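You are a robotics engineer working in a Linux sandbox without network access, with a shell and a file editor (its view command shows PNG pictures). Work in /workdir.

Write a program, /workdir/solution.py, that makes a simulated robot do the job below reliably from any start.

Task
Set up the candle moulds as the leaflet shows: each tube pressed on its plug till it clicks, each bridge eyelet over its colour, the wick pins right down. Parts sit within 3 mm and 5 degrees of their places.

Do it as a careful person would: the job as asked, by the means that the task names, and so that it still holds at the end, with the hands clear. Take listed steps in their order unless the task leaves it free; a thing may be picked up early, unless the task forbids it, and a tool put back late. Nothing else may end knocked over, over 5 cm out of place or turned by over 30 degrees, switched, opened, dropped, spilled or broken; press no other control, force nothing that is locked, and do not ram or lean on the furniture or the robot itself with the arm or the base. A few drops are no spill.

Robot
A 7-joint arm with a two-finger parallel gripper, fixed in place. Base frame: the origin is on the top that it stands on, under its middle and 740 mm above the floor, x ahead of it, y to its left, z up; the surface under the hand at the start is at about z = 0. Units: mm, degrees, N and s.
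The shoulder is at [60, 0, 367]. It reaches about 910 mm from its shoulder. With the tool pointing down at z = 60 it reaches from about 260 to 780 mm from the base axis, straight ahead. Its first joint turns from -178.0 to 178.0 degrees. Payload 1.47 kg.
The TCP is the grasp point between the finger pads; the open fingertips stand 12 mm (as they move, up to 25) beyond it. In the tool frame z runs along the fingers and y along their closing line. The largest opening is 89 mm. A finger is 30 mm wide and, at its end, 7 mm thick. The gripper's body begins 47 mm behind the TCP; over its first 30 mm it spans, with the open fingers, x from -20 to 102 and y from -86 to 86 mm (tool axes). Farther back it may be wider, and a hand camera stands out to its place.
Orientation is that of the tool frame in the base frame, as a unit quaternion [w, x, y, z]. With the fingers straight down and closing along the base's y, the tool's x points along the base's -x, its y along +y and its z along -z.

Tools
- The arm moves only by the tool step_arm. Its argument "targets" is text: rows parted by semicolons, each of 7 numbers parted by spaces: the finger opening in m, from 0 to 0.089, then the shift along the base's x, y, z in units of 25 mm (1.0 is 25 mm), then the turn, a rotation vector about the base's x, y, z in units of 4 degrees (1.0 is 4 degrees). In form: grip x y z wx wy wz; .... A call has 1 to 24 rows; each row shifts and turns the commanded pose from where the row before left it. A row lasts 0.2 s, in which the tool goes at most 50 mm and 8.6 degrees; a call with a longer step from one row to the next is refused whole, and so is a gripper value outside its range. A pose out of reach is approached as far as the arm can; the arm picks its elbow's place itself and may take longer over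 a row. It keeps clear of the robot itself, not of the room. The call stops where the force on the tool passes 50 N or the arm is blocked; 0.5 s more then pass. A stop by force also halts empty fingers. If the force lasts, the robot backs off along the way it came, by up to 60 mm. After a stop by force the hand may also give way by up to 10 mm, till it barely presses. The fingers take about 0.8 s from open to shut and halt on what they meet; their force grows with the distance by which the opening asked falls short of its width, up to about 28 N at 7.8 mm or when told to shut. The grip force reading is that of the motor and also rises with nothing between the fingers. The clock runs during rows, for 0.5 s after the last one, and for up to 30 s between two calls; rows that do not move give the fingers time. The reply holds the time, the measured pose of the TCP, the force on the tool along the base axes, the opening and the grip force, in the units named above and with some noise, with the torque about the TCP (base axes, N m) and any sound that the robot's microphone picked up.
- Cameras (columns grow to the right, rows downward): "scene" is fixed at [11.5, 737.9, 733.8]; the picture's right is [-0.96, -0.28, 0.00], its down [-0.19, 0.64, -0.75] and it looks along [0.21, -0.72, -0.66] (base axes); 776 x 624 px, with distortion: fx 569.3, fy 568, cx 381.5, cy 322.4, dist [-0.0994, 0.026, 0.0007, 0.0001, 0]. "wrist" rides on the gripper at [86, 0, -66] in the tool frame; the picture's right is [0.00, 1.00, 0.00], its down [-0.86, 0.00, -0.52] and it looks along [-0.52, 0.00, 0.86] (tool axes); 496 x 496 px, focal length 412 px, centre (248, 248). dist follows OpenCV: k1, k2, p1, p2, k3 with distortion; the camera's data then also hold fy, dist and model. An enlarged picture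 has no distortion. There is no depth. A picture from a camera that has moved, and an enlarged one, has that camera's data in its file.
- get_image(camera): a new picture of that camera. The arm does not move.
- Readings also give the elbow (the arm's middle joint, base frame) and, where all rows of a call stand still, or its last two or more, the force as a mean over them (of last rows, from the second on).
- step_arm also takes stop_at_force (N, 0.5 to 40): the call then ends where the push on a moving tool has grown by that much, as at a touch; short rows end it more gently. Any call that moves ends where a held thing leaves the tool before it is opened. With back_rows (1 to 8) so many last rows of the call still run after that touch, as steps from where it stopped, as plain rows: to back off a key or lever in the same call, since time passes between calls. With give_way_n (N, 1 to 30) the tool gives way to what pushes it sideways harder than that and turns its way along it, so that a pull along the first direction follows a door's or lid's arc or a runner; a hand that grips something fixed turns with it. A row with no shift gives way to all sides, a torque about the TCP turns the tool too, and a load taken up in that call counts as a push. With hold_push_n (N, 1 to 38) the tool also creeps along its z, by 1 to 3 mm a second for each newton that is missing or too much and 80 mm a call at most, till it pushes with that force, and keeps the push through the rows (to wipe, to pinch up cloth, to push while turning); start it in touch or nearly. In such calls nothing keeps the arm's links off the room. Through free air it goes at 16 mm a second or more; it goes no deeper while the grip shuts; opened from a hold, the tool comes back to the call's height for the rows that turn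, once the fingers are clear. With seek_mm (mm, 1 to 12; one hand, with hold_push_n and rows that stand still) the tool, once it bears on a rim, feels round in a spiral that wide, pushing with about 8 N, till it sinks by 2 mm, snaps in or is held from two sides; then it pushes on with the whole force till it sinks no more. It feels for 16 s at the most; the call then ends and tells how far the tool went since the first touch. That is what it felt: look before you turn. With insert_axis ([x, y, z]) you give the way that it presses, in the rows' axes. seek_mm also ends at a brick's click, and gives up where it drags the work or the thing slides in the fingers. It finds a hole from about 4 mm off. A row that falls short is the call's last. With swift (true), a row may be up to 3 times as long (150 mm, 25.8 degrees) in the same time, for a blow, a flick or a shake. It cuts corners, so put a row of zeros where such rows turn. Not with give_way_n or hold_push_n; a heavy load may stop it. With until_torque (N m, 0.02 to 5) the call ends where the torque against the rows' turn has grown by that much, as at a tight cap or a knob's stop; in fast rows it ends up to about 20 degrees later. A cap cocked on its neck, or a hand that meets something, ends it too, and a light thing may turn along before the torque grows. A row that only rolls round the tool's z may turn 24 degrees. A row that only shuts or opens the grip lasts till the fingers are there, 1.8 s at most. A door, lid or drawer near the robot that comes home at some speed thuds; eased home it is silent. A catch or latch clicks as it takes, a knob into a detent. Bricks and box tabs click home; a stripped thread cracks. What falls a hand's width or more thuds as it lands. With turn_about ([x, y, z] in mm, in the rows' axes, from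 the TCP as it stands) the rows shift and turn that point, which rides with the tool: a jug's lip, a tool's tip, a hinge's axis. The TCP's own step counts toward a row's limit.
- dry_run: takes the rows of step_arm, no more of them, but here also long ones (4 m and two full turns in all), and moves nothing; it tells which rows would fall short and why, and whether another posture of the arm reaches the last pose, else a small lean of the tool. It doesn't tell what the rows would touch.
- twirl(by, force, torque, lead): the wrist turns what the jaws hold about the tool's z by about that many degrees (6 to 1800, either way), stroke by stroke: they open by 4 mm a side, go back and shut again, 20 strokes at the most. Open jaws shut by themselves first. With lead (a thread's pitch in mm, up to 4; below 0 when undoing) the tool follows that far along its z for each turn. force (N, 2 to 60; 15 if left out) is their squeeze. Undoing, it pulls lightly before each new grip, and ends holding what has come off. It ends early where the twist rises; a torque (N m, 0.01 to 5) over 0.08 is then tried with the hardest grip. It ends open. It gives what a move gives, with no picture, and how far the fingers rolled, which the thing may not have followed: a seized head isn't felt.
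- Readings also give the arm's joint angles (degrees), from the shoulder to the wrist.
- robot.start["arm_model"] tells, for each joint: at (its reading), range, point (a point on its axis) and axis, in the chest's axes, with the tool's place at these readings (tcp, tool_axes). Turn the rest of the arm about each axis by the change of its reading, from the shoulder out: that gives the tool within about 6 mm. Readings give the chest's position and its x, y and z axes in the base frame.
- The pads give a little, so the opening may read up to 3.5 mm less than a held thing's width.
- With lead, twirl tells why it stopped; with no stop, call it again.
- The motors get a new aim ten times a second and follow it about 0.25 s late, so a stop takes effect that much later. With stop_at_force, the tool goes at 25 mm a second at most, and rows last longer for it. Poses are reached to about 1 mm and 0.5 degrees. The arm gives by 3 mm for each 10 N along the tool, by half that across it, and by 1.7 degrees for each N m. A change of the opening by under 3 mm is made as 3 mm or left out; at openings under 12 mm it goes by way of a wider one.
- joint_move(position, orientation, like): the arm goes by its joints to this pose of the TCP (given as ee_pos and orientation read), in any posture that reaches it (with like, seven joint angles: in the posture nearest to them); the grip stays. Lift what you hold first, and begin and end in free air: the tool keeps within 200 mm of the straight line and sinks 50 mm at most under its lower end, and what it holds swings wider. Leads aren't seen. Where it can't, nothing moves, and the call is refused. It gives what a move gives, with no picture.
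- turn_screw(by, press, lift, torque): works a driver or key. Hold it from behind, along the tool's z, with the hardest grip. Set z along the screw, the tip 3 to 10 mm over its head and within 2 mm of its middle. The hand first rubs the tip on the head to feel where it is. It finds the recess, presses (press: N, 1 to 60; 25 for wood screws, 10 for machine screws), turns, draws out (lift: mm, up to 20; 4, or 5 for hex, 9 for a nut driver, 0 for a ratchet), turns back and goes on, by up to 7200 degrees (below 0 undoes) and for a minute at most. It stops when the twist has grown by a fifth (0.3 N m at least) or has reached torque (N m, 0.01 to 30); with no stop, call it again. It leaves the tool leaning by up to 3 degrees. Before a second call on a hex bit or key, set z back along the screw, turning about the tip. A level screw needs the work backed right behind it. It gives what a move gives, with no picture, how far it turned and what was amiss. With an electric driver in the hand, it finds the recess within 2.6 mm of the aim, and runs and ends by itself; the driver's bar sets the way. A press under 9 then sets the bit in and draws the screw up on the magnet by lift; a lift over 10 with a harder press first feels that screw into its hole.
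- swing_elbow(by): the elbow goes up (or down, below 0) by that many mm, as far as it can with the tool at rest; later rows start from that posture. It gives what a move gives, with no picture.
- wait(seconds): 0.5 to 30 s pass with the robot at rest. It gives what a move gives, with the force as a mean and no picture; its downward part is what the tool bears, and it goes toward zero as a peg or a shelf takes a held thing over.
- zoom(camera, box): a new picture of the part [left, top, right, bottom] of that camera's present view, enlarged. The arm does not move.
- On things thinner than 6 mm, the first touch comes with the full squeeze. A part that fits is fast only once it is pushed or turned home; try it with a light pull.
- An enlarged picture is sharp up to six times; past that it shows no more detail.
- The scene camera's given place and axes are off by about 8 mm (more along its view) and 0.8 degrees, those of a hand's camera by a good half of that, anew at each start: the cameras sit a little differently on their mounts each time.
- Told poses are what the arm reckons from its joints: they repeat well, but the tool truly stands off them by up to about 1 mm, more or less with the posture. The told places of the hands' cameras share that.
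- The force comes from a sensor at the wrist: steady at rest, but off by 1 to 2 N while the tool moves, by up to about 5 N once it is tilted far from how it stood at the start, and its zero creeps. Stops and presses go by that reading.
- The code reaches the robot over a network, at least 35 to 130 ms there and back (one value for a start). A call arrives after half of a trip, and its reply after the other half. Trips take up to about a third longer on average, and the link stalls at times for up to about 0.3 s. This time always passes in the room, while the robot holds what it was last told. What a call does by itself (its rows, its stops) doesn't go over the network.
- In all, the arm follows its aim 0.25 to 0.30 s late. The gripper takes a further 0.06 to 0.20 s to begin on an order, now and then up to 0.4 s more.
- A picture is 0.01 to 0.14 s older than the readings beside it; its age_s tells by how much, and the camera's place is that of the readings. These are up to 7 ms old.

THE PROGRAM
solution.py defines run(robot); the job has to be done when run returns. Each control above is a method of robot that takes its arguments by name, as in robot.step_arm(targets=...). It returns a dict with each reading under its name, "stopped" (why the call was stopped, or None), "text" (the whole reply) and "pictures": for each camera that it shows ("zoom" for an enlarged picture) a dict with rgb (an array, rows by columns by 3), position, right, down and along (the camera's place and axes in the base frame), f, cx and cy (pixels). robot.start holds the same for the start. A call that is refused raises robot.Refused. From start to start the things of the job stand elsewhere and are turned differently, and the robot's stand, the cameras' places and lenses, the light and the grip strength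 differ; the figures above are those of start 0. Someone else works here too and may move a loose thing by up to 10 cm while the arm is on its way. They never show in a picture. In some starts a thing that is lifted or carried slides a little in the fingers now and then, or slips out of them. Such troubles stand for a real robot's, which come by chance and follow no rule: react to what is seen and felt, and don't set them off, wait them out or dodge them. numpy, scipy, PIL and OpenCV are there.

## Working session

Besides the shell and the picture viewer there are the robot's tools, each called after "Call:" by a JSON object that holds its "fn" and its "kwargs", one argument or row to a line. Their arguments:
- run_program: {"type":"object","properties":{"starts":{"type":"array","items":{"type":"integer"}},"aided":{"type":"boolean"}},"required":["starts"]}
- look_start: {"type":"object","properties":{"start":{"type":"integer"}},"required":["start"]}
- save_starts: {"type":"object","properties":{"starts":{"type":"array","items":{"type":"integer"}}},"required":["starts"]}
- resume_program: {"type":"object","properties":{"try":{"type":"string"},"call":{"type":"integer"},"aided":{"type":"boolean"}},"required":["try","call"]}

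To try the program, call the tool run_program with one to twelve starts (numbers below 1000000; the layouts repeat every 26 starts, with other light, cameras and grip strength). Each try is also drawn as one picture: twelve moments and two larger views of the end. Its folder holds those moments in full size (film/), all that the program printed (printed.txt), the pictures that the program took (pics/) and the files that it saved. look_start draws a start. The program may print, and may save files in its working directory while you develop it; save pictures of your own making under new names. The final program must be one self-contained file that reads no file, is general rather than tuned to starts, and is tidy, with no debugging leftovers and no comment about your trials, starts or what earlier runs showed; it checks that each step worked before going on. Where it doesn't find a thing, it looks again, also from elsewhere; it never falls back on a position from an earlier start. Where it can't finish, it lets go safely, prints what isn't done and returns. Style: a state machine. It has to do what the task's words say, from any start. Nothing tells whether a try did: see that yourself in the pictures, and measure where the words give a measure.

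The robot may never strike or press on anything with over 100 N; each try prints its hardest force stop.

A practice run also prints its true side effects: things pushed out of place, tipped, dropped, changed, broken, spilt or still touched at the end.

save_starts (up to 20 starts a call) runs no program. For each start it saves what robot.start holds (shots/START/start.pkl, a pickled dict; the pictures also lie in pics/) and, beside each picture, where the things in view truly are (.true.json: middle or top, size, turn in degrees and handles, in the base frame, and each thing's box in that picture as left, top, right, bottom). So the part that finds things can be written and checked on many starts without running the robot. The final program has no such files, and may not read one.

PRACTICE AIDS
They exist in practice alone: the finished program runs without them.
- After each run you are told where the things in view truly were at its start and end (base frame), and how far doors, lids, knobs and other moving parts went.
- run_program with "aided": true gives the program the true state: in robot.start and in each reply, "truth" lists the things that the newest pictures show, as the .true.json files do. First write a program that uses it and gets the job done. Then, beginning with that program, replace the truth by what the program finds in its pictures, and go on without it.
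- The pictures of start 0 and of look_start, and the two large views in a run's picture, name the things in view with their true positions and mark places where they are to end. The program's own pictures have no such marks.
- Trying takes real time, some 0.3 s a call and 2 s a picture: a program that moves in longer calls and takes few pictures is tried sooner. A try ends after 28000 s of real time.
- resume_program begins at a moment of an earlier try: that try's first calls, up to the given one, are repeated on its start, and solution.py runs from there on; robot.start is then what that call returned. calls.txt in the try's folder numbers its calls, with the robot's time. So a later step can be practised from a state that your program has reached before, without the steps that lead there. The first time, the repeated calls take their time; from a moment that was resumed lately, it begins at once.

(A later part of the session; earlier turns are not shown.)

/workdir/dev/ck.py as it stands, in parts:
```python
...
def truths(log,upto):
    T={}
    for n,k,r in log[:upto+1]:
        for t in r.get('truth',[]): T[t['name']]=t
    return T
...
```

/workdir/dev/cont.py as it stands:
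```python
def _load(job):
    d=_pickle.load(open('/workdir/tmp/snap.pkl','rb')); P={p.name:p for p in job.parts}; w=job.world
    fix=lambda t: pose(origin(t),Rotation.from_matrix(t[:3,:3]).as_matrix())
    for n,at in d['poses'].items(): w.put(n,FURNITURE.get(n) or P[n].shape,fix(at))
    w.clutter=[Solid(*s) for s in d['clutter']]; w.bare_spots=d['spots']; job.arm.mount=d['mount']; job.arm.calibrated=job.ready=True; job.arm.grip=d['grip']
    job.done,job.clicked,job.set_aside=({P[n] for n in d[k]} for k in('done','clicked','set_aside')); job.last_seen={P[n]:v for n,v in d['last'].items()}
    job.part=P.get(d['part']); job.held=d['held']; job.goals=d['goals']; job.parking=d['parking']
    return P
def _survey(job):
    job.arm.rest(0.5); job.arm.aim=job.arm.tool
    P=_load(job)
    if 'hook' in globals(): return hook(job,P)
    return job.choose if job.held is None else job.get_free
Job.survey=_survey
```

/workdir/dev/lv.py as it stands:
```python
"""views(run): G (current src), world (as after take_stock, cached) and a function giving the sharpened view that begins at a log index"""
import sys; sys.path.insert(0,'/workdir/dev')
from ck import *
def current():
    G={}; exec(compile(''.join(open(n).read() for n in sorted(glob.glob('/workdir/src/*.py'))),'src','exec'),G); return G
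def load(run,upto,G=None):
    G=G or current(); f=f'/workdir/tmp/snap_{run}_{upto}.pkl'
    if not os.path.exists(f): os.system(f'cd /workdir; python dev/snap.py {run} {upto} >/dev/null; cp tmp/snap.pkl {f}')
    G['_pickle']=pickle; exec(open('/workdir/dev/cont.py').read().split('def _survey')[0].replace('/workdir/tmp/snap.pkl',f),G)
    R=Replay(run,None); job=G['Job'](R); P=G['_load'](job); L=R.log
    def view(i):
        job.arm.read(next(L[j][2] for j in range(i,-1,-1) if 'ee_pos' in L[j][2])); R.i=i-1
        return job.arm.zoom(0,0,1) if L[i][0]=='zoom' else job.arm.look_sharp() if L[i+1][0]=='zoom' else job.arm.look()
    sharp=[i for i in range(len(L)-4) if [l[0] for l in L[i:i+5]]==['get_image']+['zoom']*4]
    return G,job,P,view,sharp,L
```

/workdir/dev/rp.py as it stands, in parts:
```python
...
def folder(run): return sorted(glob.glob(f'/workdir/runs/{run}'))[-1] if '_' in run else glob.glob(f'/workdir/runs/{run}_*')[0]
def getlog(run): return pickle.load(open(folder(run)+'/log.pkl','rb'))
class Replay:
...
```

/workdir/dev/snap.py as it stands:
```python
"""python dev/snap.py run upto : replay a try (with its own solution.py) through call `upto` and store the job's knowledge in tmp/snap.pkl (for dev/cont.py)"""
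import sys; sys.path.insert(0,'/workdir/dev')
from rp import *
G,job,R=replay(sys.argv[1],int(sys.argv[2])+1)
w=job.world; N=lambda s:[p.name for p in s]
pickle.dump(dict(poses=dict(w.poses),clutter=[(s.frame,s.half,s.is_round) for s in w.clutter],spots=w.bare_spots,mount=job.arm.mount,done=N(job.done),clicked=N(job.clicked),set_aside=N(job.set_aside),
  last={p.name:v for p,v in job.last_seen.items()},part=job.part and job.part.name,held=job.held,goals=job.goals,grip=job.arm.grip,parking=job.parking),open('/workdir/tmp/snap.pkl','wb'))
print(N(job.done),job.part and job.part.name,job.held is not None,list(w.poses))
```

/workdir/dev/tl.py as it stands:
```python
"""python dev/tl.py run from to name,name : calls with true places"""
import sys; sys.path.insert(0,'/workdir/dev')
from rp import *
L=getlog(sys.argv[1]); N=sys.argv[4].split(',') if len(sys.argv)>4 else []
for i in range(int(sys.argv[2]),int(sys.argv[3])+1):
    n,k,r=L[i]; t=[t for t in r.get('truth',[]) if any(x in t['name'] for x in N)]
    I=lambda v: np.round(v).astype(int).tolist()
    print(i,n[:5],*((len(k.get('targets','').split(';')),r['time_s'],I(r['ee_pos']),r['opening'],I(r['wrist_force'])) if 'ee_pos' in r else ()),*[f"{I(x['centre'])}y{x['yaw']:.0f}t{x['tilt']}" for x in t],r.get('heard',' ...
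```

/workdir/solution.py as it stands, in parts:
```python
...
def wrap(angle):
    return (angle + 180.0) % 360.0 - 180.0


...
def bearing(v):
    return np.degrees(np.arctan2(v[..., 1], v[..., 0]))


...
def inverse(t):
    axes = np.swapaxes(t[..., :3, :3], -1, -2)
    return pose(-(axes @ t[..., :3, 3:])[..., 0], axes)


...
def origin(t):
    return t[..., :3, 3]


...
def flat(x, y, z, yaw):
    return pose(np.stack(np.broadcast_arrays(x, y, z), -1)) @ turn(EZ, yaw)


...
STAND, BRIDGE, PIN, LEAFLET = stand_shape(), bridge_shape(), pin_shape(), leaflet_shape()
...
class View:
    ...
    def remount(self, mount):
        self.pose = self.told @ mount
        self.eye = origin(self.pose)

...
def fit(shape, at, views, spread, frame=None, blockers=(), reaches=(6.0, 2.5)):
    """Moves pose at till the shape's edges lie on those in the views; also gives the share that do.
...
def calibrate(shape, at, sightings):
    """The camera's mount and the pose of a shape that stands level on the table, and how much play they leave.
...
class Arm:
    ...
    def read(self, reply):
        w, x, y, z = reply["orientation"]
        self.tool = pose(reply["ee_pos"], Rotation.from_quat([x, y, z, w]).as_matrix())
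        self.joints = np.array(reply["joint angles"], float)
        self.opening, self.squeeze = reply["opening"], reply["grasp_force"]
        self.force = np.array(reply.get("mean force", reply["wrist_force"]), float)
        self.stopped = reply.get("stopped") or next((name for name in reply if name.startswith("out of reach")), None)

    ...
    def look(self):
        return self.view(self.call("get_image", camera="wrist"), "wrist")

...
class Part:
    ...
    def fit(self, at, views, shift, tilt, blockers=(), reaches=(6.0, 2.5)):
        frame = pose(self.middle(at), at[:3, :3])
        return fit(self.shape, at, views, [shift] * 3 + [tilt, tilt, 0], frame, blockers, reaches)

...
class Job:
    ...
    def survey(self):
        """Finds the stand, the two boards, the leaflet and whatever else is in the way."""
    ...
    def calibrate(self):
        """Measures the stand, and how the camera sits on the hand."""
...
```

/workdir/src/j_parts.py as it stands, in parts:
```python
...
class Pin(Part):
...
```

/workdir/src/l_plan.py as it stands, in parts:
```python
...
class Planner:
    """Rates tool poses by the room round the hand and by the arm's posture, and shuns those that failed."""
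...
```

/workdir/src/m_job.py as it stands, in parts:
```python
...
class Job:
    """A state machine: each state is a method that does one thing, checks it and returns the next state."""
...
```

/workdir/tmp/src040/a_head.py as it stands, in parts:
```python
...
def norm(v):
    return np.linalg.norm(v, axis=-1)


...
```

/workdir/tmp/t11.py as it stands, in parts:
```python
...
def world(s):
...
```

```bash
cd /workdir && python - <<'E'
import sys,glob; sys.path.insert(0,'dev')
from rp import *
for f in sorted(glob.glob('runs/03[4-9]_*/log.pkl')+glob.glob('runs/040_*/log.pkl')):
    run=f.split('/')[1]; L=getlog(run); last={}
    for i,(n,k,r) in enumerate(L):
        for t in r.get('truth',[]):
            nm=t['name']
            if any(x in nm for x in ('plug','mould tube','wick','bridge')) or 'centre' not in t: continue
            c=np.array(t['centre'],float)
            if nm in last and 1.2<np.linalg.norm(c-last[nm][1])<150: print(run,nm,last[nm][0],'->',i,last[nm][1],c)
            last[nm]=(i,c)
E
```

```text
034_start14 banded pack of pillowcases 56 -> 56 [ -22. -786.  228.] [ -22. -786.  193.]
034_start14 banded pack of pillowcases 56 -> 56 [ -22. -786.  193.] [ -22. -786.  158.]
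034_start14 banded pack of sheets 57 -> 57 [ 356. -818.  215.] [ 354. -818.  265.]
034_start14 banded pack of sheets 57 -> 57 [ 354. -818.  265.] [ 356. -818.  165.]
034_start14 banded pack of sheets 57 -> 58 [ 356. -818.  165.] [ 356. -818.  215.]
034_start14 banded pack of sheets 58 -> 58 [ 356. -818.  215.] [ 354. -818.  265.]
034_start14 banded pack of sheets 58 -> 58 [ 354. -818.  265.] [ 356. -818.  165.]
034_start14 banded pack of sheets 58 -> 59 [ 356. -818.  165.] [ 356. -818.  215.]
034_start14 banded pack of sheets 59 -> 59 [ 356. -818.  215.] [ 354. -818.  265.]
034_start14 banded pack of sheets 59 -> 59 [ 354. -818.  265.] [ 356. -818.  165.]
034_start14 banded pack of sheets 59 -> 60 [ 356. -818.  165.] [ 356. -818.  215.]
034_start14 banded pack of sheets 60 -> 60 [ 356. -818.  215.] [ 354. -818.  265.]
034_start14 banded pack of sheets 60 -> 60 [ 354. -818.  265.] [ 356. -818.  165.]
034_start14 banded pack of sheets 60 -> 61 [ 356. -818.  165.] [ 356. -818.  215.]
034_start14 banded pack of sheets 61 -> 61 [ 356. -818.  215.] [ 354. -818.  265.]
034_start14 banded pack of sheets 61 -> 61 [ 354. -818.  265.] [ 356. -818.  165.]
034_start14 banded pack of sheets 61 -> 62 [ 356. -818.  165.] [ 356. -818.  215.]
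034_start14 banded pack of sheets 62 -> 62 [ 356. -818.  215.] [ 354. -818.  265.]
034_start14 banded pack of sheets 62 -> 62 [ 354. -818.  265.] [ 356. -818.  165.]
034_start14 banded pack of sheets 62 -> 63 [ 356. -818.  165.] [ 356. -818.  215.]
034_start14 banded pack of sheets 63 -> 63 [ 356. -818.  215.] [ 354. -818.  265.]
034_start14 banded pack of sheets 63 -> 63 [ 354. -818.  265.] [ 356. -818.  165.]
034_start14 banded pack of sheets 63 -> 64 [ 356. -818.  165.] [ 354. -818.  265.]
034_start14 banded pack of sheets 64 -> 64 [ 354. -818.  265.] [ 356. -818.  215.]
034_start7 banded pack of pillowcases 59 -> 59 [  28. -636.  228.] [  28. -636.  193.]
034_start7 banded pack of pillowcases 59 -> 59 [  28. -636.  193.] [  28. -636.  158.]
034_start7 banded pack of pillowcases 59 -> 60 [  28. -636.  158.] [  28. -636.  228.]
034_start7 banded pack of pillowcases 60 -> 60 [  28. -636.  228.] [  28. -636.  193.]
034_start7 banded pack of pillowcases 60 -> 60 [  28. -636.  193.] [  28. -636.  158.]
034_start7 banded pack of pillowcases 60 -> 61 [  28. -636.  158.] [  28. -636.  228.]
034_start7 banded pack of pillowcases 61 -> 61 [  28. -636.  228.] [  28. -636.  193.]
034_start7 banded pack of pillowcases 61 -> 61 [  28. -636.  193.] [  28. -636.  158.]
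034_start7 banded pack of pillowcases 61 -> 62 [  28. -636.  158.] [  28. -636.  228.]
034_start7 banded pack of pillowcases 62 -> 62 [  28. -636.  228.] [  28. -636.  193.]
034_start7 banded pack of pillowcases 62 -> 62 [  28. -636.  193.] [  28. -636.  158.]
034_start7 banded pack of pillowcases 62 -> 63 [  28. -636.  158.] [  28. -636.  228.]
034_start7 banded pack of pillowcases 63 -> 63 [  28. -636.  228.] [  28. -636.  193.]
034_start7 banded pack of pillowcases 63 -> 63 [  28. -636.  193.] [  28. -636.  158.]
034_start7 banded pack of pillowcases 63 -> 64 [  28. -636.  158.] [  28. -636.  228.]
034_start7 banded pack of pillowcases 64 -> 64 [  28. -636.  228.] [  28. -636.  193.]
034_start7 banded pack of pillowcases 64 -> 64 [  28. -636.  193.] [  28. -636.  158.]
034_start7 banded pack of pillowcases 64 -> 65 [  28. -636.  158.] [  28. -636.  228.]
034_start7 banded pack of pillowcases 65 -> 65 [  28. -636.  228.] [  28. -636.  193.]
034_start7 banded pack of pillowcases 65 -> 65 [  28. -636.  193.] [  28. -636.  158.]
034_start7 banded pack of pillowcases 65 -> 514 [  28. -636.  158.] [  28. -636.  228.]
034_start7 banded pack of pillowcases 514 -> 514 [  28. -636.  228.] [  28. -636.  193.]
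034_start7 banded pack of pillowcases 514 -> 514 [  28. -636.  193.] [  28. -636.  158.]
034_start7 banded pack of pillowcases 514 -> 515 [  28. -636.  158.] [  28. -636.  228.]
034_start7 banded pack of pillowcases 515 -> 515 [  28. -636.  228.] [  28. -636.  193.]
034_start7 banded pack of pillowcases 515 -> 515 [  28. -636.  193.] [  28. -636.  158.]
034_start7 banded pack of pillowcases 515 -> 516 [  28. -636.  158.] [  28. -636.  228.]
034_start7 banded pack of pillowcases 516 -> 516 [  28. -636.  228.] [  28. -636.  193.]
034_start7 banded pack of pillowcases 516 -> 516 [  28. -636.  193.] [  28. -636.  158.]
034_start7 banded pack of pillowcases 516 -> 517 [  28. -636.  158.] [  28. -636.  228.]
034_start7 banded pack of pillowcases 517 -> 517 [  28. -636.  228.] [  28. -636.  193.]
034_start7 banded pack of pillowcases 517 -> 517 [  28. -636.  193.] [  28. -636.  158.]
034_start7 banded pack of pillowcases 517 -> 518 [  28. -636.  158.] [  28. -636.  228.]
034_start7 banded pack of pillowcases 518 -> 518 [  28. -636.  228.] [  28. -636.  193.]
034_start7 banded pack of pillowcases 518 -> 518 [  28. -636.  193.] [  28. -636.  158.]
034_start7 banded pack of pillowcases 518 -> 519 [  28. -636.  158.] [  28. -636.  228.]
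034_start7 banded pack of pillowcases 519 -> 519 [  28. -636.  228.] [  28. -636.  193.]
034_start7 banded pack of pillowcases 519 -> 519 [  28. -636.  193.] [  28. -636.  158.]
034_start7 banded pack of pillowcases 519 -> 520 [  28. -636.  158.] [  28. -636.  228.]
034_start7 banded pack of pillowcases 520 -> 520 [  28. -636.  228.] [  28. -636.  193.]
034_start7 banded pack of pillowcases 520 -> 520 [  28. -636.  193.] [  28. -636.  158.]
034_start7 banded pack of sheets 521 -> 521 [ 404. -668.  265.] [ 406. -668.  215.]
034_start7 banded pack of sheets 521 -> 521 [ 406. -668.  215.] [ 406. -668.  165.]
034_start7 banded pack of sheets 564 -> 564 [ 406. -668.  165.] [ 406. -668.  215.]
034_start7 banded pack of sheets 564 -> 564 [ 406. -668.  215.] [ 404. -668.  265.]
034_start7 banded pack of sheets 564 -> 565 [ 404. -668.  265.] [ 406. -668.  165.]
034_start7 banded pack of sheets 565 -> 565 [ 406. -668.  165.] [ 406. -668.  215.]
034_start7 banded pack of sheets 565 -> 565 [ 406. -668.  215.] [ 404. -668.  265.]
034_start7 banded pack of sheets 565 -> 566 [ 404. -668.  265.] [ 406. -668.  165.]
034_start7 banded pack of sheets 566 -> 566 [ 406. -668.  165.] [ 406. -668.  215.]
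034_start7 banded pack of sheets 566 -> 566 [ 406. -668.  215.] [ 404. -668.  265.]
035_start21 banded pack of pillowcases 61 -> 61 [-289. -328.  228.] [-288. -328.  193.]
035_start21 banded pack of pillowcases 61 -> 61 [-288. -328.  193.] [-289. -327.  158.]
035_start21 banded pack of pillowcases 61 -> 62 [-289. -327.  158.] [-289. -328.  228.]
035_start21 banded pack of pillowcases 62 -> 62 [-289. -328.  228.] [-288. -328.  193.]
035_start21 banded pack of pillowcases 62 -> 62 [-288. -328.  193.] [-289. -327.  158.]
035_start21 banded pack of pillowcases 62 -> 63 [-289. -327.  158.] [-289. -328.  228.]
035_start21 banded pack of pillowcases 63 -> 63 [-289. -328.  228.] [-288. -328.  193.]
035_start21 banded pack of pillowcases 63 -> 63 [-288. -328.  193.] [-289. -327.  158.]
035_start21 banded pack of pillowcases 63 -> 64 [-289. -327.  158.] [-289. -328.  228.]
035_start21 banded pack of pillowcases 64 -> 64 [-289. -328.  228.] [-288. -328.  193.]
035_start21 banded pack of pillowcases 64 -> 64 [-288. -328.  193.] [-289. -327.  158.]
035_start21 banded pack of pillowcases 64 -> 65 [-289. -327.  158.] [-289. -328.  228.]
035_start21 banded pack of pillowcases 65 -> 65 [-289. -328.  228.] [-288. -328.  193.]
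035_start21 banded pack of pillowcases 65 -> 65 [-288. -328.  193.] [-289. -327.  158.]
035_start21 banded pack of pillowcases 65 -> 66 [-289. -327.  158.] [-289. -328.  228.]
035_start21 banded pack of pillowcases 66 -> 66 [-289. -328.  228.] [-288. -328.  193.]
035_start21 banded pack of pillowcases 66 -> 66 [-288. -328.  193.] [-289. -327.  158.]
035_start21 banded pack of pillowcases 66 -> 67 [-289. -327.  158.] [-289. -328.  228.]
035_start21 banded pack of pillowcases 67 -> 67 [-289. -328.  228.] [-288. -328.  193.]
035_start21 banded pack of pillowcases 67 -> 67 [-288. -328.  193.] [-289. -327.  158.]
035_start21 banded pack of pillowcases 67 -> 68 [-289. -327.  158.] [-289. -328.  228.]
035_start21 banded pack of pillowcases 68 -> 68 [-289. -328.  228.] [-288. -328.  193.]
035_start21 banded pack of pillowcases 68 -> 68 [-288. -328.  193.] [-289. -327.  158.]
035_start21 banded pack of pillowcases 68 -> 69 [-289. -327.  158.] [-289. -328.  228.]
035_start21 banded pack of pillowcases 69 -> 69 [-289. -328.  228.] [-288. -328.  193.]
035_start21 banded pack of pillowcases 69 -> 69 [-288. -328.  193.] [-289. -327.  158.]
035_start21 banded pack of pillowcases 69 -> 70 [-289. -327.  158.] [-289. -328.  228.]
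035_start21 banded pack of pillowcases 70 -> 70 [-289. -328.  228.] [-288. -328.  193.]
035_start21 banded pack of pillowcases 70 -> 70 [-288. -328.  193.] [-289. -327.  158.]
035_start21 banded pack of pillowcases 70 -> 71 [-289. -327.  158.] [-289. -328.  228.]
035_start21 banded pack of pillowcases 71 -> 71 [-289. -328.  228.] [-288. -328.  193.]
035_start25 banded pack of pillowcases 643 -> 643 [  28. -536.  158.] [  28. -536.  193.]
035_start25 banded pack of pillowcases 643 -> 643 [  28. -536.  193.] [  28. -536.  228.]
035_start25 banded pack of pillowcases 643 -> 644 [  28. -536.  228.] [  28. -536.  158.]
035_start25 banded pack of pillowcases 644 -> 644 [  28. -536.  158.] [  28. -536.  193.]
035_start25 banded pack of pillowcases 644 -> 644 [  28. -536.  193.] [  28. -536.  228.]
035_start25 banded pack of pillowcases 644 -> 645 [  28. -536.  228.] [  28. -536.  158.]
035_start25 banded pack of pillowcases 645 -> 645 [  28. -536.  158.] [  28. -536.  193.]
035_start25 banded pack of pillowcases 645 -> 645 [  28. -536.  193.] [  28. -536.  228.]
035_start25 banded pack of pillowcases 645 -> 646 [  28. -536.  228.] [  28. -536.  158.]
035_start25 banded pack of pillowcases 646 -> 646 [  28. -536.  158.] [  28. -536.  193.]
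035_start25 banded pack of pillowcases 646 -> 646 [  28. -536.  193.] [  28. -536.  228.]
035_start25 banded pack of pillowcases 646 -> 647 [  28. -536.  228.] [  28. -536.  158.]
035_start25 banded pack of pillowcases 647 -> 647 [  28. -536.  158.] [  28. -536.  193.]
035_start25 banded pack of pillowcases 647 -> 647 [  28. -536.  193.] [  28. -536.  228.]
035_start25 banded pack of pillowcases 647 -> 648 [  28. -536.  228.] [  28. -536.  158.]
035_start25 banded pack of pillowcases 648 -> 648 [  28. -536.  158.] [  28. -536.  193.]
035_start25 banded pack of pillowcases 648 -> 648 [  28. -536.  193.] [  28. -536.  228.]
035_start25 banded pack of pillowcases 648 -> 649 [  28. -536.  228.] [  28. -536.  158.]
035_start25 banded pack of pillowcases 649 -> 649 [  28. -536.  158.] [  28. -536.  193.]
035_start25 banded pack of pillowcases 649 -> 649 [  28. -536.  193.] [  28. -536.  228.]
035_start25 banded pack of pillowcases 649 -> 650 [  28. -536.  228.] [  28. -536.  158.]
035_start25 banded pack of pillowcases 650 -> 650 [  28. -536.  158.] [  28. -536.  193.]
035_start25 banded pack of pillowcases 650 -> 650 [  28. -536.  193.] [  28. -536.  228.]
035_start25 banded pack of pillowcases 650 -> 651 [  28. -536.  228.] [  28. -536.  158.]
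035_start25 banded pack of pillowcases 651 -> 651 [  28. -536.  158.] [  28. -536.  193.]
035_start25 banded pack of pillowcases 651 -> 651 [  28. -536.  193.] [  28. -536.  228.]
035_start25 banded pack of pillowcases 651 -> 652 [  28. -536.  228.] [  28. -536.  158.]
035_start25 banded pack of pillowcases 652 -> 652 [  28. -536.  158.] [  28. -536.  193.]
035_start25 banded pack of pillowcases 652 -> 652 [  28. -536.  193.] [  28. -536.  228.]
035_start25 banded pack of pillowcases 652 -> 653 [  28. -536.  228.] [  28. -536.  158.]
035_start25 banded pack of pillowcases 653 -> 653 [  28. -536.  158.] [  28. -536.  193.]
035_start25 banded pack of pillowcases 653 -> 653 [  28. -536.  193.] [  28. -536.  228.]
035_start25 banded pack of pillowcases 653 -> 654 [  28. -536.  228.] [  28. -536.  158.]
035_start25 banded pack of pillowcases 654 -> 654 [  28. -536.  158.] [  28. -536.  193.]
035_start25 banded pack of pillowcases 654 -> 654 [  28. -536.  193.] [  28. -536.  228.]
035_start25 banded pack of pillowcases 654 -> 655 [  28. -536.  228.] [  28. -536.  158.]
035_start25 banded pack of pillowcases 655 -> 655 [  28. -536.  158.] [  28. -536.  193.]
035_start25 banded pack of pillowcases 655 -> 656 [  28. -536.  193.] [  28. -536.  158.]
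035_start25 banded pack of pillowcases 656 -> 656 [  28. -536.  158.] [  28. -536.  193.]
035_start25 banded pack of pillowcases 656 -> 657 [  28. -536.  193.] [  28. -536.  158.]
035_start25 banded pack of pillowcases 657 -> 657 [  28. -536.  158.] [  28. -536.  193.]
035_start25 banded pack of pillowcases 657 -> 658 [  28. -536.  193.] [  28. -536.  158.]
035_start25 banded pack of pillowcases 658 -> 658 [  28. -536.  158.] [  28. -536.  193.]
035_start25 banded pack of pillowcases 658 -> 659 [  28. -536.  193.] [  28. -536.  158.]
035_start25 banded pack of pillowcases 659 -> 659 [  28. -536.  158.] [  28. -536.  193.]
035_start25 banded pack of pillowcases 659 -> 660 [  28. -536.  193.] [  28. -536.  158.]
035_start25 banded pack of pillowcases 660 -> 660 [  28. -536.  158.] [  28. -536.  193.]
035_start25 banded pack of pillowcases 660 -> 661 [  28. -536.  193.] [  28. -536.  158.]
035_start25 banded pack of pillowcases 661 -> 661 [  28. -536.  158.] [  28. -536.  193.]
035_start25 banded pack of pillowcases 661 -> 661 [  28. -536.  193.] [  28. -536.  228.]
035_start25 banded pack of pillowcases 661 -> 662 [  28. -536.  228.] [  28. -536.  193.]
035_start25 banded pack of pillowcases 662 -> 662 [  28. -536.  193.] [  28. -536.  158.]
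035_start25 banded pack of pillowcases 662 -> 662 [  28. -536.  158.] [  28. -536.  228.]
035_start25 banded pack of pillowcases 662 -> 664 [  28. -536.  228.] [  28. -536.  193.]
035_start5 banded pack of sheets 665 -> 665 [ 356. -818.  215.] [ 356. -818.  165.]
035_start5 banded pack of sheets 665 -> 666 [ 356. -818.  165.] [ 356. -818.  215.]
035_start5 banded pack of sheets 666 -> 666 [ 356. -818.  215.] [ 356. -818.  165.]
035_start5 banded pack of pillowcases 723 -> 723 [ -22. -786.  228.] [ -22. -786.  158.]
035_start5 banded pack of pillowcases 723 -> 724 [ -22. -786.  158.] [ -22. -786.  228.]
035_start5 banded pack of pillowcases 724 -> 724 [ -22. -786.  228.] [ -22. -786.  158.]
035_start5 banded pack of pillowcases 724 -> 725 [ -22. -786.  158.] [ -22. -786.  228.]
035_start5 banded pack of pillowcases 725 -> 725 [ -22. -786.  228.] [ -22. -786.  158.]
035_start5 banded pack of pillowcases 725 -> 726 [ -22. -786.  158.] [ -22. -786.  228.]
035_start5 banded pack of sheets 666 -> 740 [ 356. -818.  165.] [ 356. -818.  215.]
035_start5 banded pack of sheets 740 -> 740 [ 356. -818.  215.] [ 356. -818.  165.]
035_start5 banded pack of sheets 740 -> 741 [ 356. -818.  165.] [ 356. -818.  215.]
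< truncated lines 173-1532 >
....  165.]
040_start55 banded pack of sheets 772 -> 773 [ -44. -618.  165.] [ -46. -616.  265.]
040_start55 banded pack of sheets 775 -> 775 [ -46. -616.  265.] [ -44. -618.  215.]
040_start55 banded pack of sheets 775 -> 775 [ -44. -618.  215.] [ -44. -618.  165.]
040_start55 banded pack of sheets 775 -> 776 [ -44. -618.  165.] [ -46. -616.  265.]
040_start55 banded pack of sheets 776 -> 776 [ -46. -616.  265.] [ -44. -618.  215.]
040_start55 banded pack of sheets 776 -> 776 [ -44. -618.  215.] [ -44. -618.  165.]
040_start55 banded pack of sheets 776 -> 777 [ -44. -618.  165.] [ -46. -616.  265.]
040_start55 banded pack of sheets 777 -> 777 [ -46. -616.  265.] [ -44. -618.  215.]
040_start55 banded pack of sheets 777 -> 777 [ -44. -618.  215.] [ -44. -618.  165.]
040_start55 banded pack of sheets 777 -> 778 [ -44. -618.  165.] [ -46. -616.  265.]
040_start55 banded pack of sheets 778 -> 778 [ -46. -616.  265.] [ -44. -618.  215.]
040_start55 banded pack of sheets 778 -> 778 [ -44. -618.  215.] [ -44. -618.  165.]
040_start55 banded pack of sheets 778 -> 779 [ -44. -618.  165.] [ -46. -616.  265.]
040_start55 banded pack of sheets 779 -> 779 [ -46. -616.  265.] [ -44. -618.  215.]
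040_start55 banded pack of sheets 779 -> 779 [ -44. -618.  215.] [ -44. -618.  165.]
040_start55 banded pack of sheets 779 -> 780 [ -44. -618.  165.] [ -46. -616.  265.]
040_start55 banded pack of sheets 780 -> 780 [ -46. -616.  265.] [ -44. -618.  215.]
040_start55 banded pack of sheets 780 -> 780 [ -44. -618.  215.] [ -44. -618.  165.]
040_start55 banded pack of sheets 780 -> 781 [ -44. -618.  165.] [ -46. -616.  265.]
040_start55 banded pack of sheets 781 -> 781 [ -46. -616.  265.] [ -44. -618.  215.]
040_start55 banded pack of sheets 781 -> 781 [ -44. -618.  215.] [ -44. -618.  165.]
040_start55 banded pack of sheets 781 -> 782 [ -44. -618.  165.] [ -46. -616.  265.]
040_start55 banded pack of sheets 782 -> 782 [ -46. -616.  265.] [ -44. -618.  215.]
040_start55 banded pack of sheets 782 -> 782 [ -44. -618.  215.] [ -44. -618.  165.]
040_start55 banded pack of sheets 782 -> 783 [ -44. -618.  165.] [ -46. -616.  265.]
040_start55 banded pack of sheets 783 -> 783 [ -46. -616.  265.] [ -44. -618.  215.]
040_start55 banded pack of sheets 783 -> 783 [ -44. -618.  215.] [ -44. -618.  165.]
040_start55 banded pack of sheets 783 -> 784 [ -44. -618.  165.] [ -46. -616.  265.]
040_start55 banded pack of sheets 784 -> 784 [ -46. -616.  265.] [ -44. -618.  215.]
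040_start55 banded pack of sheets 784 -> 784 [ -44. -618.  215.] [ -44. -618.  165.]
040_start55 banded pack of sheets 784 -> 785 [ -44. -618.  165.] [ -46. -616.  265.]
040_start55 banded pack of sheets 785 -> 785 [ -46. -616.  265.] [ -44. -618.  215.]
040_start55 banded pack of sheets 785 -> 785 [ -44. -618.  215.] [ -44. -618.  165.]
040_start55 banded pack of sheets 785 -> 786 [ -44. -618.  165.] [ -46. -616.  265.]
040_start55 banded pack of sheets 786 -> 786 [ -46. -616.  265.] [ -44. -618.  215.]
040_start55 banded pack of sheets 786 -> 786 [ -44. -618.  215.] [ -44. -618.  165.]
040_start55 banded pack of sheets 786 -> 787 [ -44. -618.  165.] [ -46. -616.  265.]
040_start55 banded pack of sheets 787 -> 787 [ -46. -616.  265.] [ -44. -618.  215.]
040_start55 banded pack of sheets 787 -> 787 [ -44. -618.  215.] [ -44. -618.  165.]
040_start55 banded pack of sheets 787 -> 788 [ -44. -618.  165.] [ -46. -616.  265.]
040_start55 banded pack of sheets 788 -> 788 [ -46. -616.  265.] [ -44. -618.  215.]
040_start55 banded pack of sheets 788 -> 788 [ -44. -618.  215.] [ -44. -618.  165.]
040_start55 banded pack of sheets 788 -> 789 [ -44. -618.  165.] [ -46. -616.  265.]
040_start55 banded pack of sheets 789 -> 789 [ -46. -616.  265.] [ -44. -618.  215.]
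040_start55 banded pack of sheets 789 -> 789 [ -44. -618.  215.] [ -44. -618.  165.]
040_start55 banded pack of sheets 789 -> 790 [ -44. -618.  165.] [ -46. -616.  265.]
040_start55 banded pack of sheets 790 -> 790 [ -46. -616.  265.] [ -44. -618.  215.]
040_start55 banded pack of sheets 790 -> 790 [ -44. -618.  215.] [ -44. -618.  165.]
040_start55 banded pack of sheets 790 -> 791 [ -44. -618.  165.] [ -46. -616.  265.]
040_start55 banded pack of sheets 791 -> 791 [ -46. -616.  265.] [ -44. -618.  215.]
040_start55 banded pack of sheets 791 -> 791 [ -44. -618.  215.] [ -44. -618.  165.]
040_start55 banded pack of sheets 791 -> 792 [ -44. -618.  165.] [ -46. -616.  265.]
040_start55 banded pack of sheets 792 -> 792 [ -46. -616.  265.] [ -44. -618.  215.]
040_start55 banded pack of sheets 792 -> 792 [ -44. -618.  215.] [ -44. -618.  165.]
040_start55 banded pack of sheets 792 -> 793 [ -44. -618.  165.] [ -46. -616.  265.]
040_start55 banded pack of sheets 793 -> 793 [ -46. -616.  265.] [ -44. -618.  215.]
040_start55 banded pack of sheets 793 -> 793 [ -44. -618.  215.] [ -44. -618.  165.]
040_start55 banded pack of sheets 793 -> 822 [ -44. -618.  165.] [ -44. -618.  215.]
040_start55 banded pack of sheets 828 -> 829 [ -44. -618.  215.] [ -46. -616.  265.]
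040_start55 banded pack of sheets 831 -> 831 [ -46. -616.  265.] [ -44. -618.  215.]
040_start55 banded pack of sheets 831 -> 831 [ -44. -618.  215.] [ -44. -618.  165.]
040_start55 banded pack of sheets 831 -> 832 [ -44. -618.  165.] [ -46. -616.  265.]
040_start55 banded pack of sheets 832 -> 832 [ -46. -616.  265.] [ -44. -618.  215.]
040_start55 banded pack of sheets 832 -> 832 [ -44. -618.  215.] [ -44. -618.  165.]
040_start55 banded pack of sheets 832 -> 833 [ -44. -618.  165.] [ -46. -616.  265.]
040_start55 banded pack of sheets 833 -> 833 [ -46. -616.  265.] [ -44. -618.  215.]
040_start55 banded pack of sheets 833 -> 833 [ -44. -618.  215.] [ -44. -618.  165.]
040_start55 banded pack of sheets 833 -> 834 [ -44. -618.  165.] [ -46. -616.  265.]
040_start55 banded pack of sheets 834 -> 834 [ -46. -616.  265.] [ -44. -618.  215.]
040_start55 banded pack of sheets 834 -> 834 [ -44. -618.  215.] [ -44. -618.  165.]
040_start55 banded pack of sheets 834 -> 835 [ -44. -618.  165.] [ -46. -616.  265.]
040_start55 banded pack of sheets 835 -> 835 [ -46. -616.  265.] [ -44. -618.  215.]
040_start55 banded pack of sheets 835 -> 835 [ -44. -618.  215.] [ -44. -618.  165.]
040_start55 banded pack of sheets 835 -> 836 [ -44. -618.  165.] [ -46. -616.  265.]
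040_start55 banded pack of sheets 836 -> 836 [ -46. -616.  265.] [ -44. -618.  215.]
040_start55 banded pack of sheets 836 -> 836 [ -44. -618.  215.] [ -44. -618.  165.]
040_start55 banded pack of sheets 836 -> 837 [ -44. -618.  165.] [ -46. -616.  265.]
040_start55 banded pack of sheets 837 -> 837 [ -46. -616.  265.] [ -44. -618.  215.]
040_start55 banded pack of sheets 837 -> 837 [ -44. -618.  215.] [ -44. -618.  165.]
040_start55 banded pack of sheets 837 -> 838 [ -44. -618.  165.] [ -46. -616.  265.]
040_start55 banded pack of sheets 838 -> 838 [ -46. -616.  265.] [ -44. -618.  215.]
040_start55 banded pack of sheets 838 -> 838 [ -44. -618.  215.] [ -44. -618.  165.]
040_start55 banded pack of sheets 838 -> 839 [ -44. -618.  165.] [ -46. -616.  265.]
040_start55 banded pack of sheets 839 -> 839 [ -46. -616.  265.] [ -44. -618.  215.]
040_start55 banded pack of sheets 839 -> 839 [ -44. -618.  215.] [ -44. -618.  165.]
040_start55 banded pack of sheets 839 -> 840 [ -44. -618.  165.] [ -46. -616.  265.]
040_start55 banded pack of sheets 840 -> 840 [ -46. -616.  265.] [ -44. -618.  215.]
040_start55 banded pack of sheets 840 -> 840 [ -44. -618.  215.] [ -44. -618.  165.]
040_start55 banded pack of sheets 840 -> 841 [ -44. -618.  165.] [ -46. -616.  265.]
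040_start55 banded pack of sheets 841 -> 841 [ -46. -616.  265.] [ -44. -618.  215.]
040_start55 banded pack of sheets 841 -> 841 [ -44. -618.  215.] [ -44. -618.  165.]
040_start55 banded pack of sheets 841 -> 842 [ -44. -618.  165.] [ -46. -616.  265.]
040_start55 banded pack of sheets 842 -> 842 [ -46. -616.  265.] [ -44. -618.  215.]
040_start55 banded pack of sheets 842 -> 842 [ -44. -618.  215.] [ -44. -618.  165.]
040_start55 banded pack of sheets 842 -> 843 [ -44. -618.  165.] [ -46. -616.  265.]
040_start55 banded pack of sheets 843 -> 843 [ -46. -616.  265.] [ -44. -618.  215.]
040_start55 banded pack of sheets 843 -> 843 [ -44. -618.  215.] [ -44. -618.  165.]
040_start55 banded pack of sheets 843 -> 844 [ -44. -618.  165.] [ -46. -616.  265.]
040_start55 banded pack of sheets 844 -> 844 [ -46. -616.  265.] [ -44. -618.  215.]
040_start55 banded pack of sheets 844 -> 844 [ -44. -618.  215.] [ -44. -618.  165.]
040_start55 banded pack of sheets 844 -> 845 [ -44. -618.  165.] [ -46. -616.  265.]
040_start55 banded pack of sheets 845 -> 845 [ -46. -616.  265.] [ -44. -618.  215.]
040_start55 banded pack of sheets 845 -> 845 [ -44. -618.  215.] [ -44. -618.  165.]
040_start55 banded pack of sheets 845 -> 846 [ -44. -618.  165.] [ -46. -616.  265.]
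040_start55 banded pack of sheets 846 -> 846 [ -46. -616.  265.] [ -44. -618.  215.]
040_start55 banded pack of sheets 846 -> 846 [ -44. -618.  215.] [ -44. -618.  165.]
040_start55 banded pack of sheets 846 -> 847 [ -44. -618.  165.] [ -46. -616.  265.]
040_start55 banded pack of sheets 847 -> 847 [ -46. -616.  265.] [ -44. -618.  215.]
040_start55 banded pack of sheets 847 -> 847 [ -44. -618.  215.] [ -44. -618.  165.]
040_start55 banded pack of sheets 847 -> 848 [ -44. -618.  165.] [ -46. -616.  265.]
040_start55 banded pack of sheets 848 -> 848 [ -46. -616.  265.] [ -44. -618.  215.]
040_start55 banded pack of sheets 848 -> 848 [ -44. -618.  215.] [ -44. -618.  165.]
040_start55 banded pack of sheets 848 -> 849 [ -44. -618.  165.] [ -46. -616.  265.]
040_start55 banded pack of sheets 849 -> 849 [ -46. -616.  265.] [ -44. -618.  215.]
040_start55 banded pack of sheets 849 -> 849 [ -44. -618.  215.] [ -44. -618.  165.]
040_start68 banded pack of sheets 60 -> 60 [-222. -723.  265.] [-221. -724.  215.]
040_start68 banded pack of sheets 60 -> 60 [-221. -724.  215.] [-221. -724.  165.]
040_start68 banded pack of sheets 60 -> 61 [-221. -724.  165.] [-222. -723.  265.]
040_start68 banded pack of sheets 61 -> 61 [-222. -723.  265.] [-221. -724.  215.]
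040_start68 banded pack of sheets 61 -> 61 [-221. -724.  215.] [-221. -724.  165.]
040_start68 banded pack of sheets 61 -> 62 [-221. -724.  165.] [-222. -723.  265.]
040_start68 banded pack of sheets 62 -> 62 [-222. -723.  265.] [-221. -724.  215.]
040_start68 banded pack of sheets 62 -> 62 [-221. -724.  215.] [-221. -724.  165.]
040_start68 banded pack of sheets 62 -> 63 [-221. -724.  165.] [-222. -723.  265.]
040_start68 banded pack of sheets 63 -> 63 [-222. -723.  265.] [-221. -724.  215.]
040_start68 banded pack of sheets 63 -> 63 [-221. -724.  215.] [-221. -724.  165.]
040_start68 banded pack of sheets 63 -> 64 [-221. -724.  165.] [-222. -723.  265.]
040_start68 banded pack of sheets 64 -> 64 [-222. -723.  265.] [-221. -724.  215.]
040_start68 banded pack of sheets 64 -> 64 [-221. -724.  215.] [-221. -724.  165.]
040_start68 banded pack of sheets 64 -> 65 [-221. -724.  165.] [-222. -723.  265.]
040_start68 banded pack of sheets 65 -> 65 [-222. -723.  265.] [-221. -724.  215.]
040_start68 banded pack of sheets 65 -> 65 [-221. -724.  215.] [-221. -724.  165.]
040_start68 banded pack of sheets 65 -> 66 [-221. -724.  165.] [-222. -723.  265.]
040_start68 banded pack of sheets 66 -> 66 [-222. -723.  265.] [-221. -724.  215.]
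040_start68 banded pack of sheets 66 -> 66 [-221. -724.  215.] [-221. -724.  165.]
040_start68 leaflet 474 -> 475 [ 448. -235.  133.] [ 447. -236.  133.]
040_start68 banded pack of pillowcases 546 -> 546 [-465. -434.  193.] [-466. -433.  158.]
040_start68 banded pack of pillowcases 546 -> 546 [-466. -433.  158.] [-465. -434.  228.]
040_start68 banded pack of pillowcases 546 -> 547 [-465. -434.  228.] [-466. -433.  158.]
040_start68 banded pack of pillowcases 547 -> 547 [-466. -433.  158.] [-465. -434.  193.]
040_start68 banded pack of pillowcases 547 -> 547 [-465. -434.  193.] [-465. -434.  228.]
040_start68 banded pack of pillowcases 547 -> 548 [-465. -434.  228.] [-466. -433.  158.]
040_start68 banded pack of pillowcases 548 -> 548 [-466. -433.  158.] [-465. -434.  193.]
040_start68 banded pack of pillowcases 548 -> 548 [-465. -434.  193.] [-465. -434.  228.]
040_start68 banded pack of pillowcases 548 -> 549 [-465. -434.  228.] [-466. -433.  158.]
040_start68 banded pack of pillowcases 549 -> 549 [-466. -433.  158.] [-465. -434.  193.]
040_start68 banded pack of pillowcases 549 -> 549 [-465. -434.  193.] [-465. -434.  228.]
040_start68 banded pack of pillowcases 549 -> 550 [-465. -434.  228.] [-466. -433.  158.]
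040_start68 banded pack of pillowcases 550 -> 550 [-466. -433.  158.] [-465. -434.  193.]
040_start68 banded pack of pillowcases 550 -> 550 [-465. -434.  193.] [-465. -434.  228.]
040_start68 banded pack of pillowcases 550 -> 551 [-465. -434.  228.] [-466. -433.  158.]
040_start68 banded pack of pillowcases 551 -> 551 [-466. -433.  158.] [-465. -434.  193.]
040_start68 banded pack of pillowcases 551 -> 551 [-465. -434.  193.] [-465. -434.  228.]
040_start68 banded pack of pillowcases 551 -> 552 [-465. -434.  228.] [-466. -433.  158.]
040_start68 banded pack of pillowcases 552 -> 552 [-466. -433.  158.] [-465. -434.  193.]
040_start68 banded pack of pillowcases 552 -> 552 [-465. -434.  193.] [-465. -434.  228.]
040_start68 banded pack of pillowcases 552 -> 553 [-465. -434.  228.] [-466. -433.  158.]
040_start68 banded pack of pillowcases 553 -> 553 [-466. -433.  158.] [-465. -434.  193.]
040_start68 banded pack of pillowcases 553 -> 553 [-465. -434.  193.] [-465. -434.  228.]
040_start68 banded pack of pillowcases 553 -> 554 [-465. -434.  228.] [-466. -433.  158.]
040_start68 banded pack of pillowcases 554 -> 554 [-466. -433.  158.] [-465. -434.  193.]
040_start68 banded pack of pillowcases 554 -> 554 [-465. -434.  193.] [-465. -434.  228.]
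040_start68 banded pack of pillowcases 554 -> 578 [-465. -434.  228.] [-466. -433.  158.]
040_start68 banded pack of pillowcases 578 -> 578 [-466. -433.  158.] [-465. -434.  193.]
040_start68 banded pack of pillowcases 578 -> 579 [-465. -434.  193.] [-466. -433.  158.]
040_start68 banded pack of pillowcases 579 -> 579 [-466. -433.  158.] [-465. -434.  193.]
040_start68 banded pack of pillowcases 579 -> 580 [-465. -434.  193.] [-466. -433.  158.]
040_start68 banded pack of pillowcases 580 -> 580 [-466. -433.  158.] [-465. -434.  193.]
040_start68 banded pack of pillowcases 580 -> 580 [-465. -434.  193.] [-465. -434.  228.]
040_start68 banded pack of pillowcases 580 -> 581 [-465. -434.  228.] [-465. -434.  193.]
040_start68 banded pack of pillowcases 581 -> 581 [-465. -434.  193.] [-466. -433.  158.]
040_start68 banded pack of pillowcases 581 -> 581 [-466. -433.  158.] [-465. -434.  228.]
040_start68 banded pack of sheets 66 -> 623 [-221. -724.  165.] [-221. -724.  215.]
040_start68 banded pack of sheets 623 -> 623 [-221. -724.  215.] [-222. -723.  265.]
```

```bash
cd /workdir
python dev/tr.py 040_start68 all | awk '$1>430 && $1<520' | cut -c1-140 | head; python dev/tl.py 040_start68 462 484 leaflet | cut -c1-110 | head -24
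```

```text
433 641s aim yellow tub [0.95 d[-0.1,0.8,0.6] r0.2] [0.96 d[-0.1,0.7,0.6] r0.3]
434 651s put yellow tub h=2.2 calls=6
440 654s let_go yellow tub [0.98 d[0.3,-0.3,2.0] r0.3]
443 678s finish_part yellow tub F=17 lean=0 q5=1 [0.98 d[0.1,0.0,0.6] r0.0]
460 692s reach teal tube [0.98 d[-0.1,-0.8,1.2] r0.3]
470 706s take teal tube open=47.7 lean=15
476 756s carry teal tube [0.90 d[-0.1,0.1,-0.0] r0.0]
510 756s aim teal tube [0.93 d[0.4,0.4,-0.1] r0.3] [0.93 d[0.4,0.4,-0.1] r0.3]
511 770s put teal tube h=1.3 calls=9
462 step_ 5 683.8 [631, -17, 109] 27.6 [0, 0, -1] [449, -235, 133]y-138t0 
463 wait 1 685.4 [631, -17, 109] 27.6 [0, 0, -1] [449, -235, 133]y-138t0 
464 step_ 2 686.5 [631, -17, 109] 27.6 [0, 0, -1] [449, -235, 133]y-138t0 
465 step_ 3 687.8 [632, -17, 109] 27.6 [0, 0, -1] [449, -235, 133]y-138t0 
466 step_ 3 689.1 [632, -18, 110] 27.6 [0, 0, -1] [449, -235, 133]y-138t0 
467 step_ 3 690.4 [631, -16, 109] 27.6 [0, 0, -1] [449, -235, 133]y-138t0 
468 step_ 3 692.3 [631, -16, 109] 63.5 [0, 1, 0] [449, -235, 133]y-138t0 
469 zoom [449, -235, 133]y-138t0 
470 step_ 3 693.9 [632, -18, 110] 63.5 [0, 0, 0] [449, -235, 133]y-138t0 
471 step_ 15 697.6 [614, -18, 43] 63.5 [0, 0, 0] [449, -235, 133]y-138t0 
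472 step_ 2 698.7 [614, -18, 43] 63.5 [0, 0, 0] [449, -235, 133]y-138t0 
473 step_ 3 700.0 [614, -17, 43] 63.5 [0, 0, 0] [449, -235, 133]y-138t0 
474 step_ 3 701.9 [614, -17, 43] 47.7 [0, 0, 0] [448, -235, 133]y-138t0 
475 step_ 19 706.4 [614, -17, 88] 47.7 [0, 0, -1] [447, -236, 133]y-138t0 
476 step_ 20 713.1 [614, -17, 308] 47.7 [0, 0, -1] [447, -236, 133]y-138t0 
477 step_ 6 714.9 [583, -63, 299] 47.7 [0, 0, -1] [447, -236, 133]y-138t0 
478 step_ 6 716.8 [550, -100, 291] 47.7 [0, 0, -1] [447, -236, 133]y-138t0 
479 joint 1 717.9 [551, -100, 291] 47.7 [0, 0, -1] [447, -236, 133]y-138t0 
480 step_ 5 719.7 [516, -130, 285] 47.7 [0, 0, -1] [447, -236, 133]y-138t0 
481 joint 1 720.6 [516, -130, 285] 47.7 [0, 0, -1] [447, -236, 133]y-138t0 
482 step_ 5 722.3 [479, -154, 281] 47.7 [0, 0, 0] [447, -236, 133]y-138t0 
483 joint 1 723.2 [479, -154, 281] 47.7 [0, -1, -1] [447, -236, 133]y-138t0 
484 step_ 5 725.0 [443, -172, 278] 47.7 [0, 0, -1] [447, -236, 133]y-138t0 
```

```bash
cd /workdir && sed -n 14,50p src/f_vision.py; sed -n 82,93p src/i_find.py; sed -n 120,137p src/i_find.py
```

```text
class View:
    """A picture with the camera that took it; mount is the correction of the camera's told pose."""

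    def __init__(self, picture, mount=None, screens=()):
        self.rgb = np.asarray(picture["rgb"])[..., :3].astype(np.float32)
        axes = np.stack([picture["right"], picture["down"], picture["along"]], -1)
        self.told = pose(picture["position"], Rotation.from_matrix(axes).as_matrix())
        self.f, self.middle = picture["f"], np.array([picture["cx"], picture["cy"]]) - 0.5
        self.size = np.array(self.rgb.shape[1::-1])
        self.screens = list(screens)
        self.cache = {}
        self.remount(np.eye(4) if mount is None else mount)

    def remount(self, mount):
        self.pose = self.told @ mount
        self.eye = origin(self.pose)

    def depth(self, points):
        return (points - self.eye) @ z_axis(self.pose)

    def project(self, points):
        p = (points - self.eye) @ self.pose[:3, :3]
        return self.middle + self.f * p[..., :2] / np.maximum(p[..., 2:], 1e-3)

    def rays(self, pixels):
        slopes = (np.asarray(pixels, float) - self.middle) / self.f
        return slopes @ self.pose[:3, :2].T + z_axis(self.pose)

    def at_height(self, pixels, z):
        rays = self.rays(pixels)
        return self.eye + rays * ((z - self.eye[2]) / np.minimum(rays[..., 2], -1e-3))[..., None]

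    def shows(self, points, blockers=(), border=2):
        pixels = self.project(points)
        inside = ((pixels > border) & (pixels < self.size - 1 - border)).all(-1)
        inside[inside] = ~hidden(self.screens + list(blockers), self.eye, points[inside])
        return inside
def find_furniture(views):
    """The likeliest poses of the leaflet, the stand and the two boards, none on top of another."""
    shapes = (STAND, TUBE_BOARD, PIN_BOARD)
    choices = [choice for choice in itertools.product(*(search_level(LAYERS[shape], views, 5) for shape in shapes))
               if all(norm(origin(a[0]) - origin(b[0])) > 150 for a, b in itertools.combinations(choice, 2))]
    if not choices:
        raise Trouble("the stand and the boards were not found")
    found = dict(zip(shapes, max(choices, key=lambda choice: sum(score for _, score in choice))))
    found[LEAFLET] = search_level(LAYERS[LEAFLET], views, 1)[0]
    return found


def fit_stand(at, views):
    """The camera's mount and the stand's pose, from views of it; None where too few of them agree."""
    def fit_all(guess):
        return [fit(STAND, guess, [view], (8, 8, 6, 0.6, 0.6, 1.5), reaches=(18, 8, 2.5)) for view in views]

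    trials = [(guess, fit_all(guess)) for guess in (at, at @ turn(EZ, 180))]
    at, fits = max(trials, key=lambda trial: max(agreement for _, agreement in trial[1]))
    for _ in range(3):
        good = [(view, seen) for view, (seen, agreement) in zip(views, fits) if agreement > 0.66]
        if not good:
            break
        mount, at, play = calibrate(STAND, at, good)
        if len(good) >= 4 and play < 4:
            return mount, at
        for view in views:
            view.remount(mount)
        fits = fit_all(at)
    return None
```

```bash
cd /workdir && cat > tmp/t43.py <<'E'
import sys; sys.path.insert(0,'/workdir/dev')
from lv import *
for run in sys.argv[1:]:
    G={}; exec(compile(open(folder(run)+'/solution.py').read(),'sol','exec'),G); globals().update({k:v for k,v in G.items() if not k.startswith('__') and k!='run'})
    R=Replay(run,None); job=Job(R); V=[]; look=job.arm.look
    def l(): v=look(); V.append(v); return v
    job.arm.look=l; job.survey(); job.arm.look=look; job.calibrate()
    T=truths(R.log,R.i+40)['leaflet']
    def err(at): 
        tr=flat(*T['centre'][:2],0,T['yaw'])
        d=inverse(tr)@at; return np.round([*origin(d)[:2],wrap(2*bearing(d[:3,0]))/2],1)
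    at=job.world.poses['leaflet']; o=[err(at)]
    for v in V: v.remount(job.arm.mount); v.cache.clear()
    a2,ag=fit(LEAFLET,at,V,(6,6,0,0,0,2),reaches=(14,6,2.5)); o+=[err(a2),round(ag,2)]
    print(run,*o)
E
python tmp/t43.py 040_start68 040_start53 040_start54 040_start55 040_start74 039_start17 039_start18 039_start19 039_start20 039_start31 2>&1 | head -20
```

```text
040_start68 [  5.  -82.6   3. ] [ -3.9 -77.9  -0.2] 0.47
040_start53 [  4.3 -95.9  -0.5] [  2.  -97.8  -0.2] 0.82
040_start54 [  4. -97.  -0.] [  1.2 -98.    0.2] 0.8
040_start55 [  0.7 -96.9  -0. ] [  0.8 -95.7  -0.2] 0.82
040_start74 [  5.9 -88.3   0.5] [ -1.3 -97.8  -0.4] 0.89
039_start17 [  1. -98.  -0.] [ -0.9 -98.3   0.1] 0.91
039_start18 [  4. -92.  -0.] [  1.2 -98.7  -0.1] 0.8
039_start19 [   2.8 -101.8   -0. ] [ -0.2 -96.9  -0.3] 0.82
039_start20 [ -0.4 -96.9  -1.5] [ -1.7 -96.6  -0.7] 0.87
039_start31 [  2.4 -97.   -0.5] [  -0.5 -100.9   -0.5] 0.83
```

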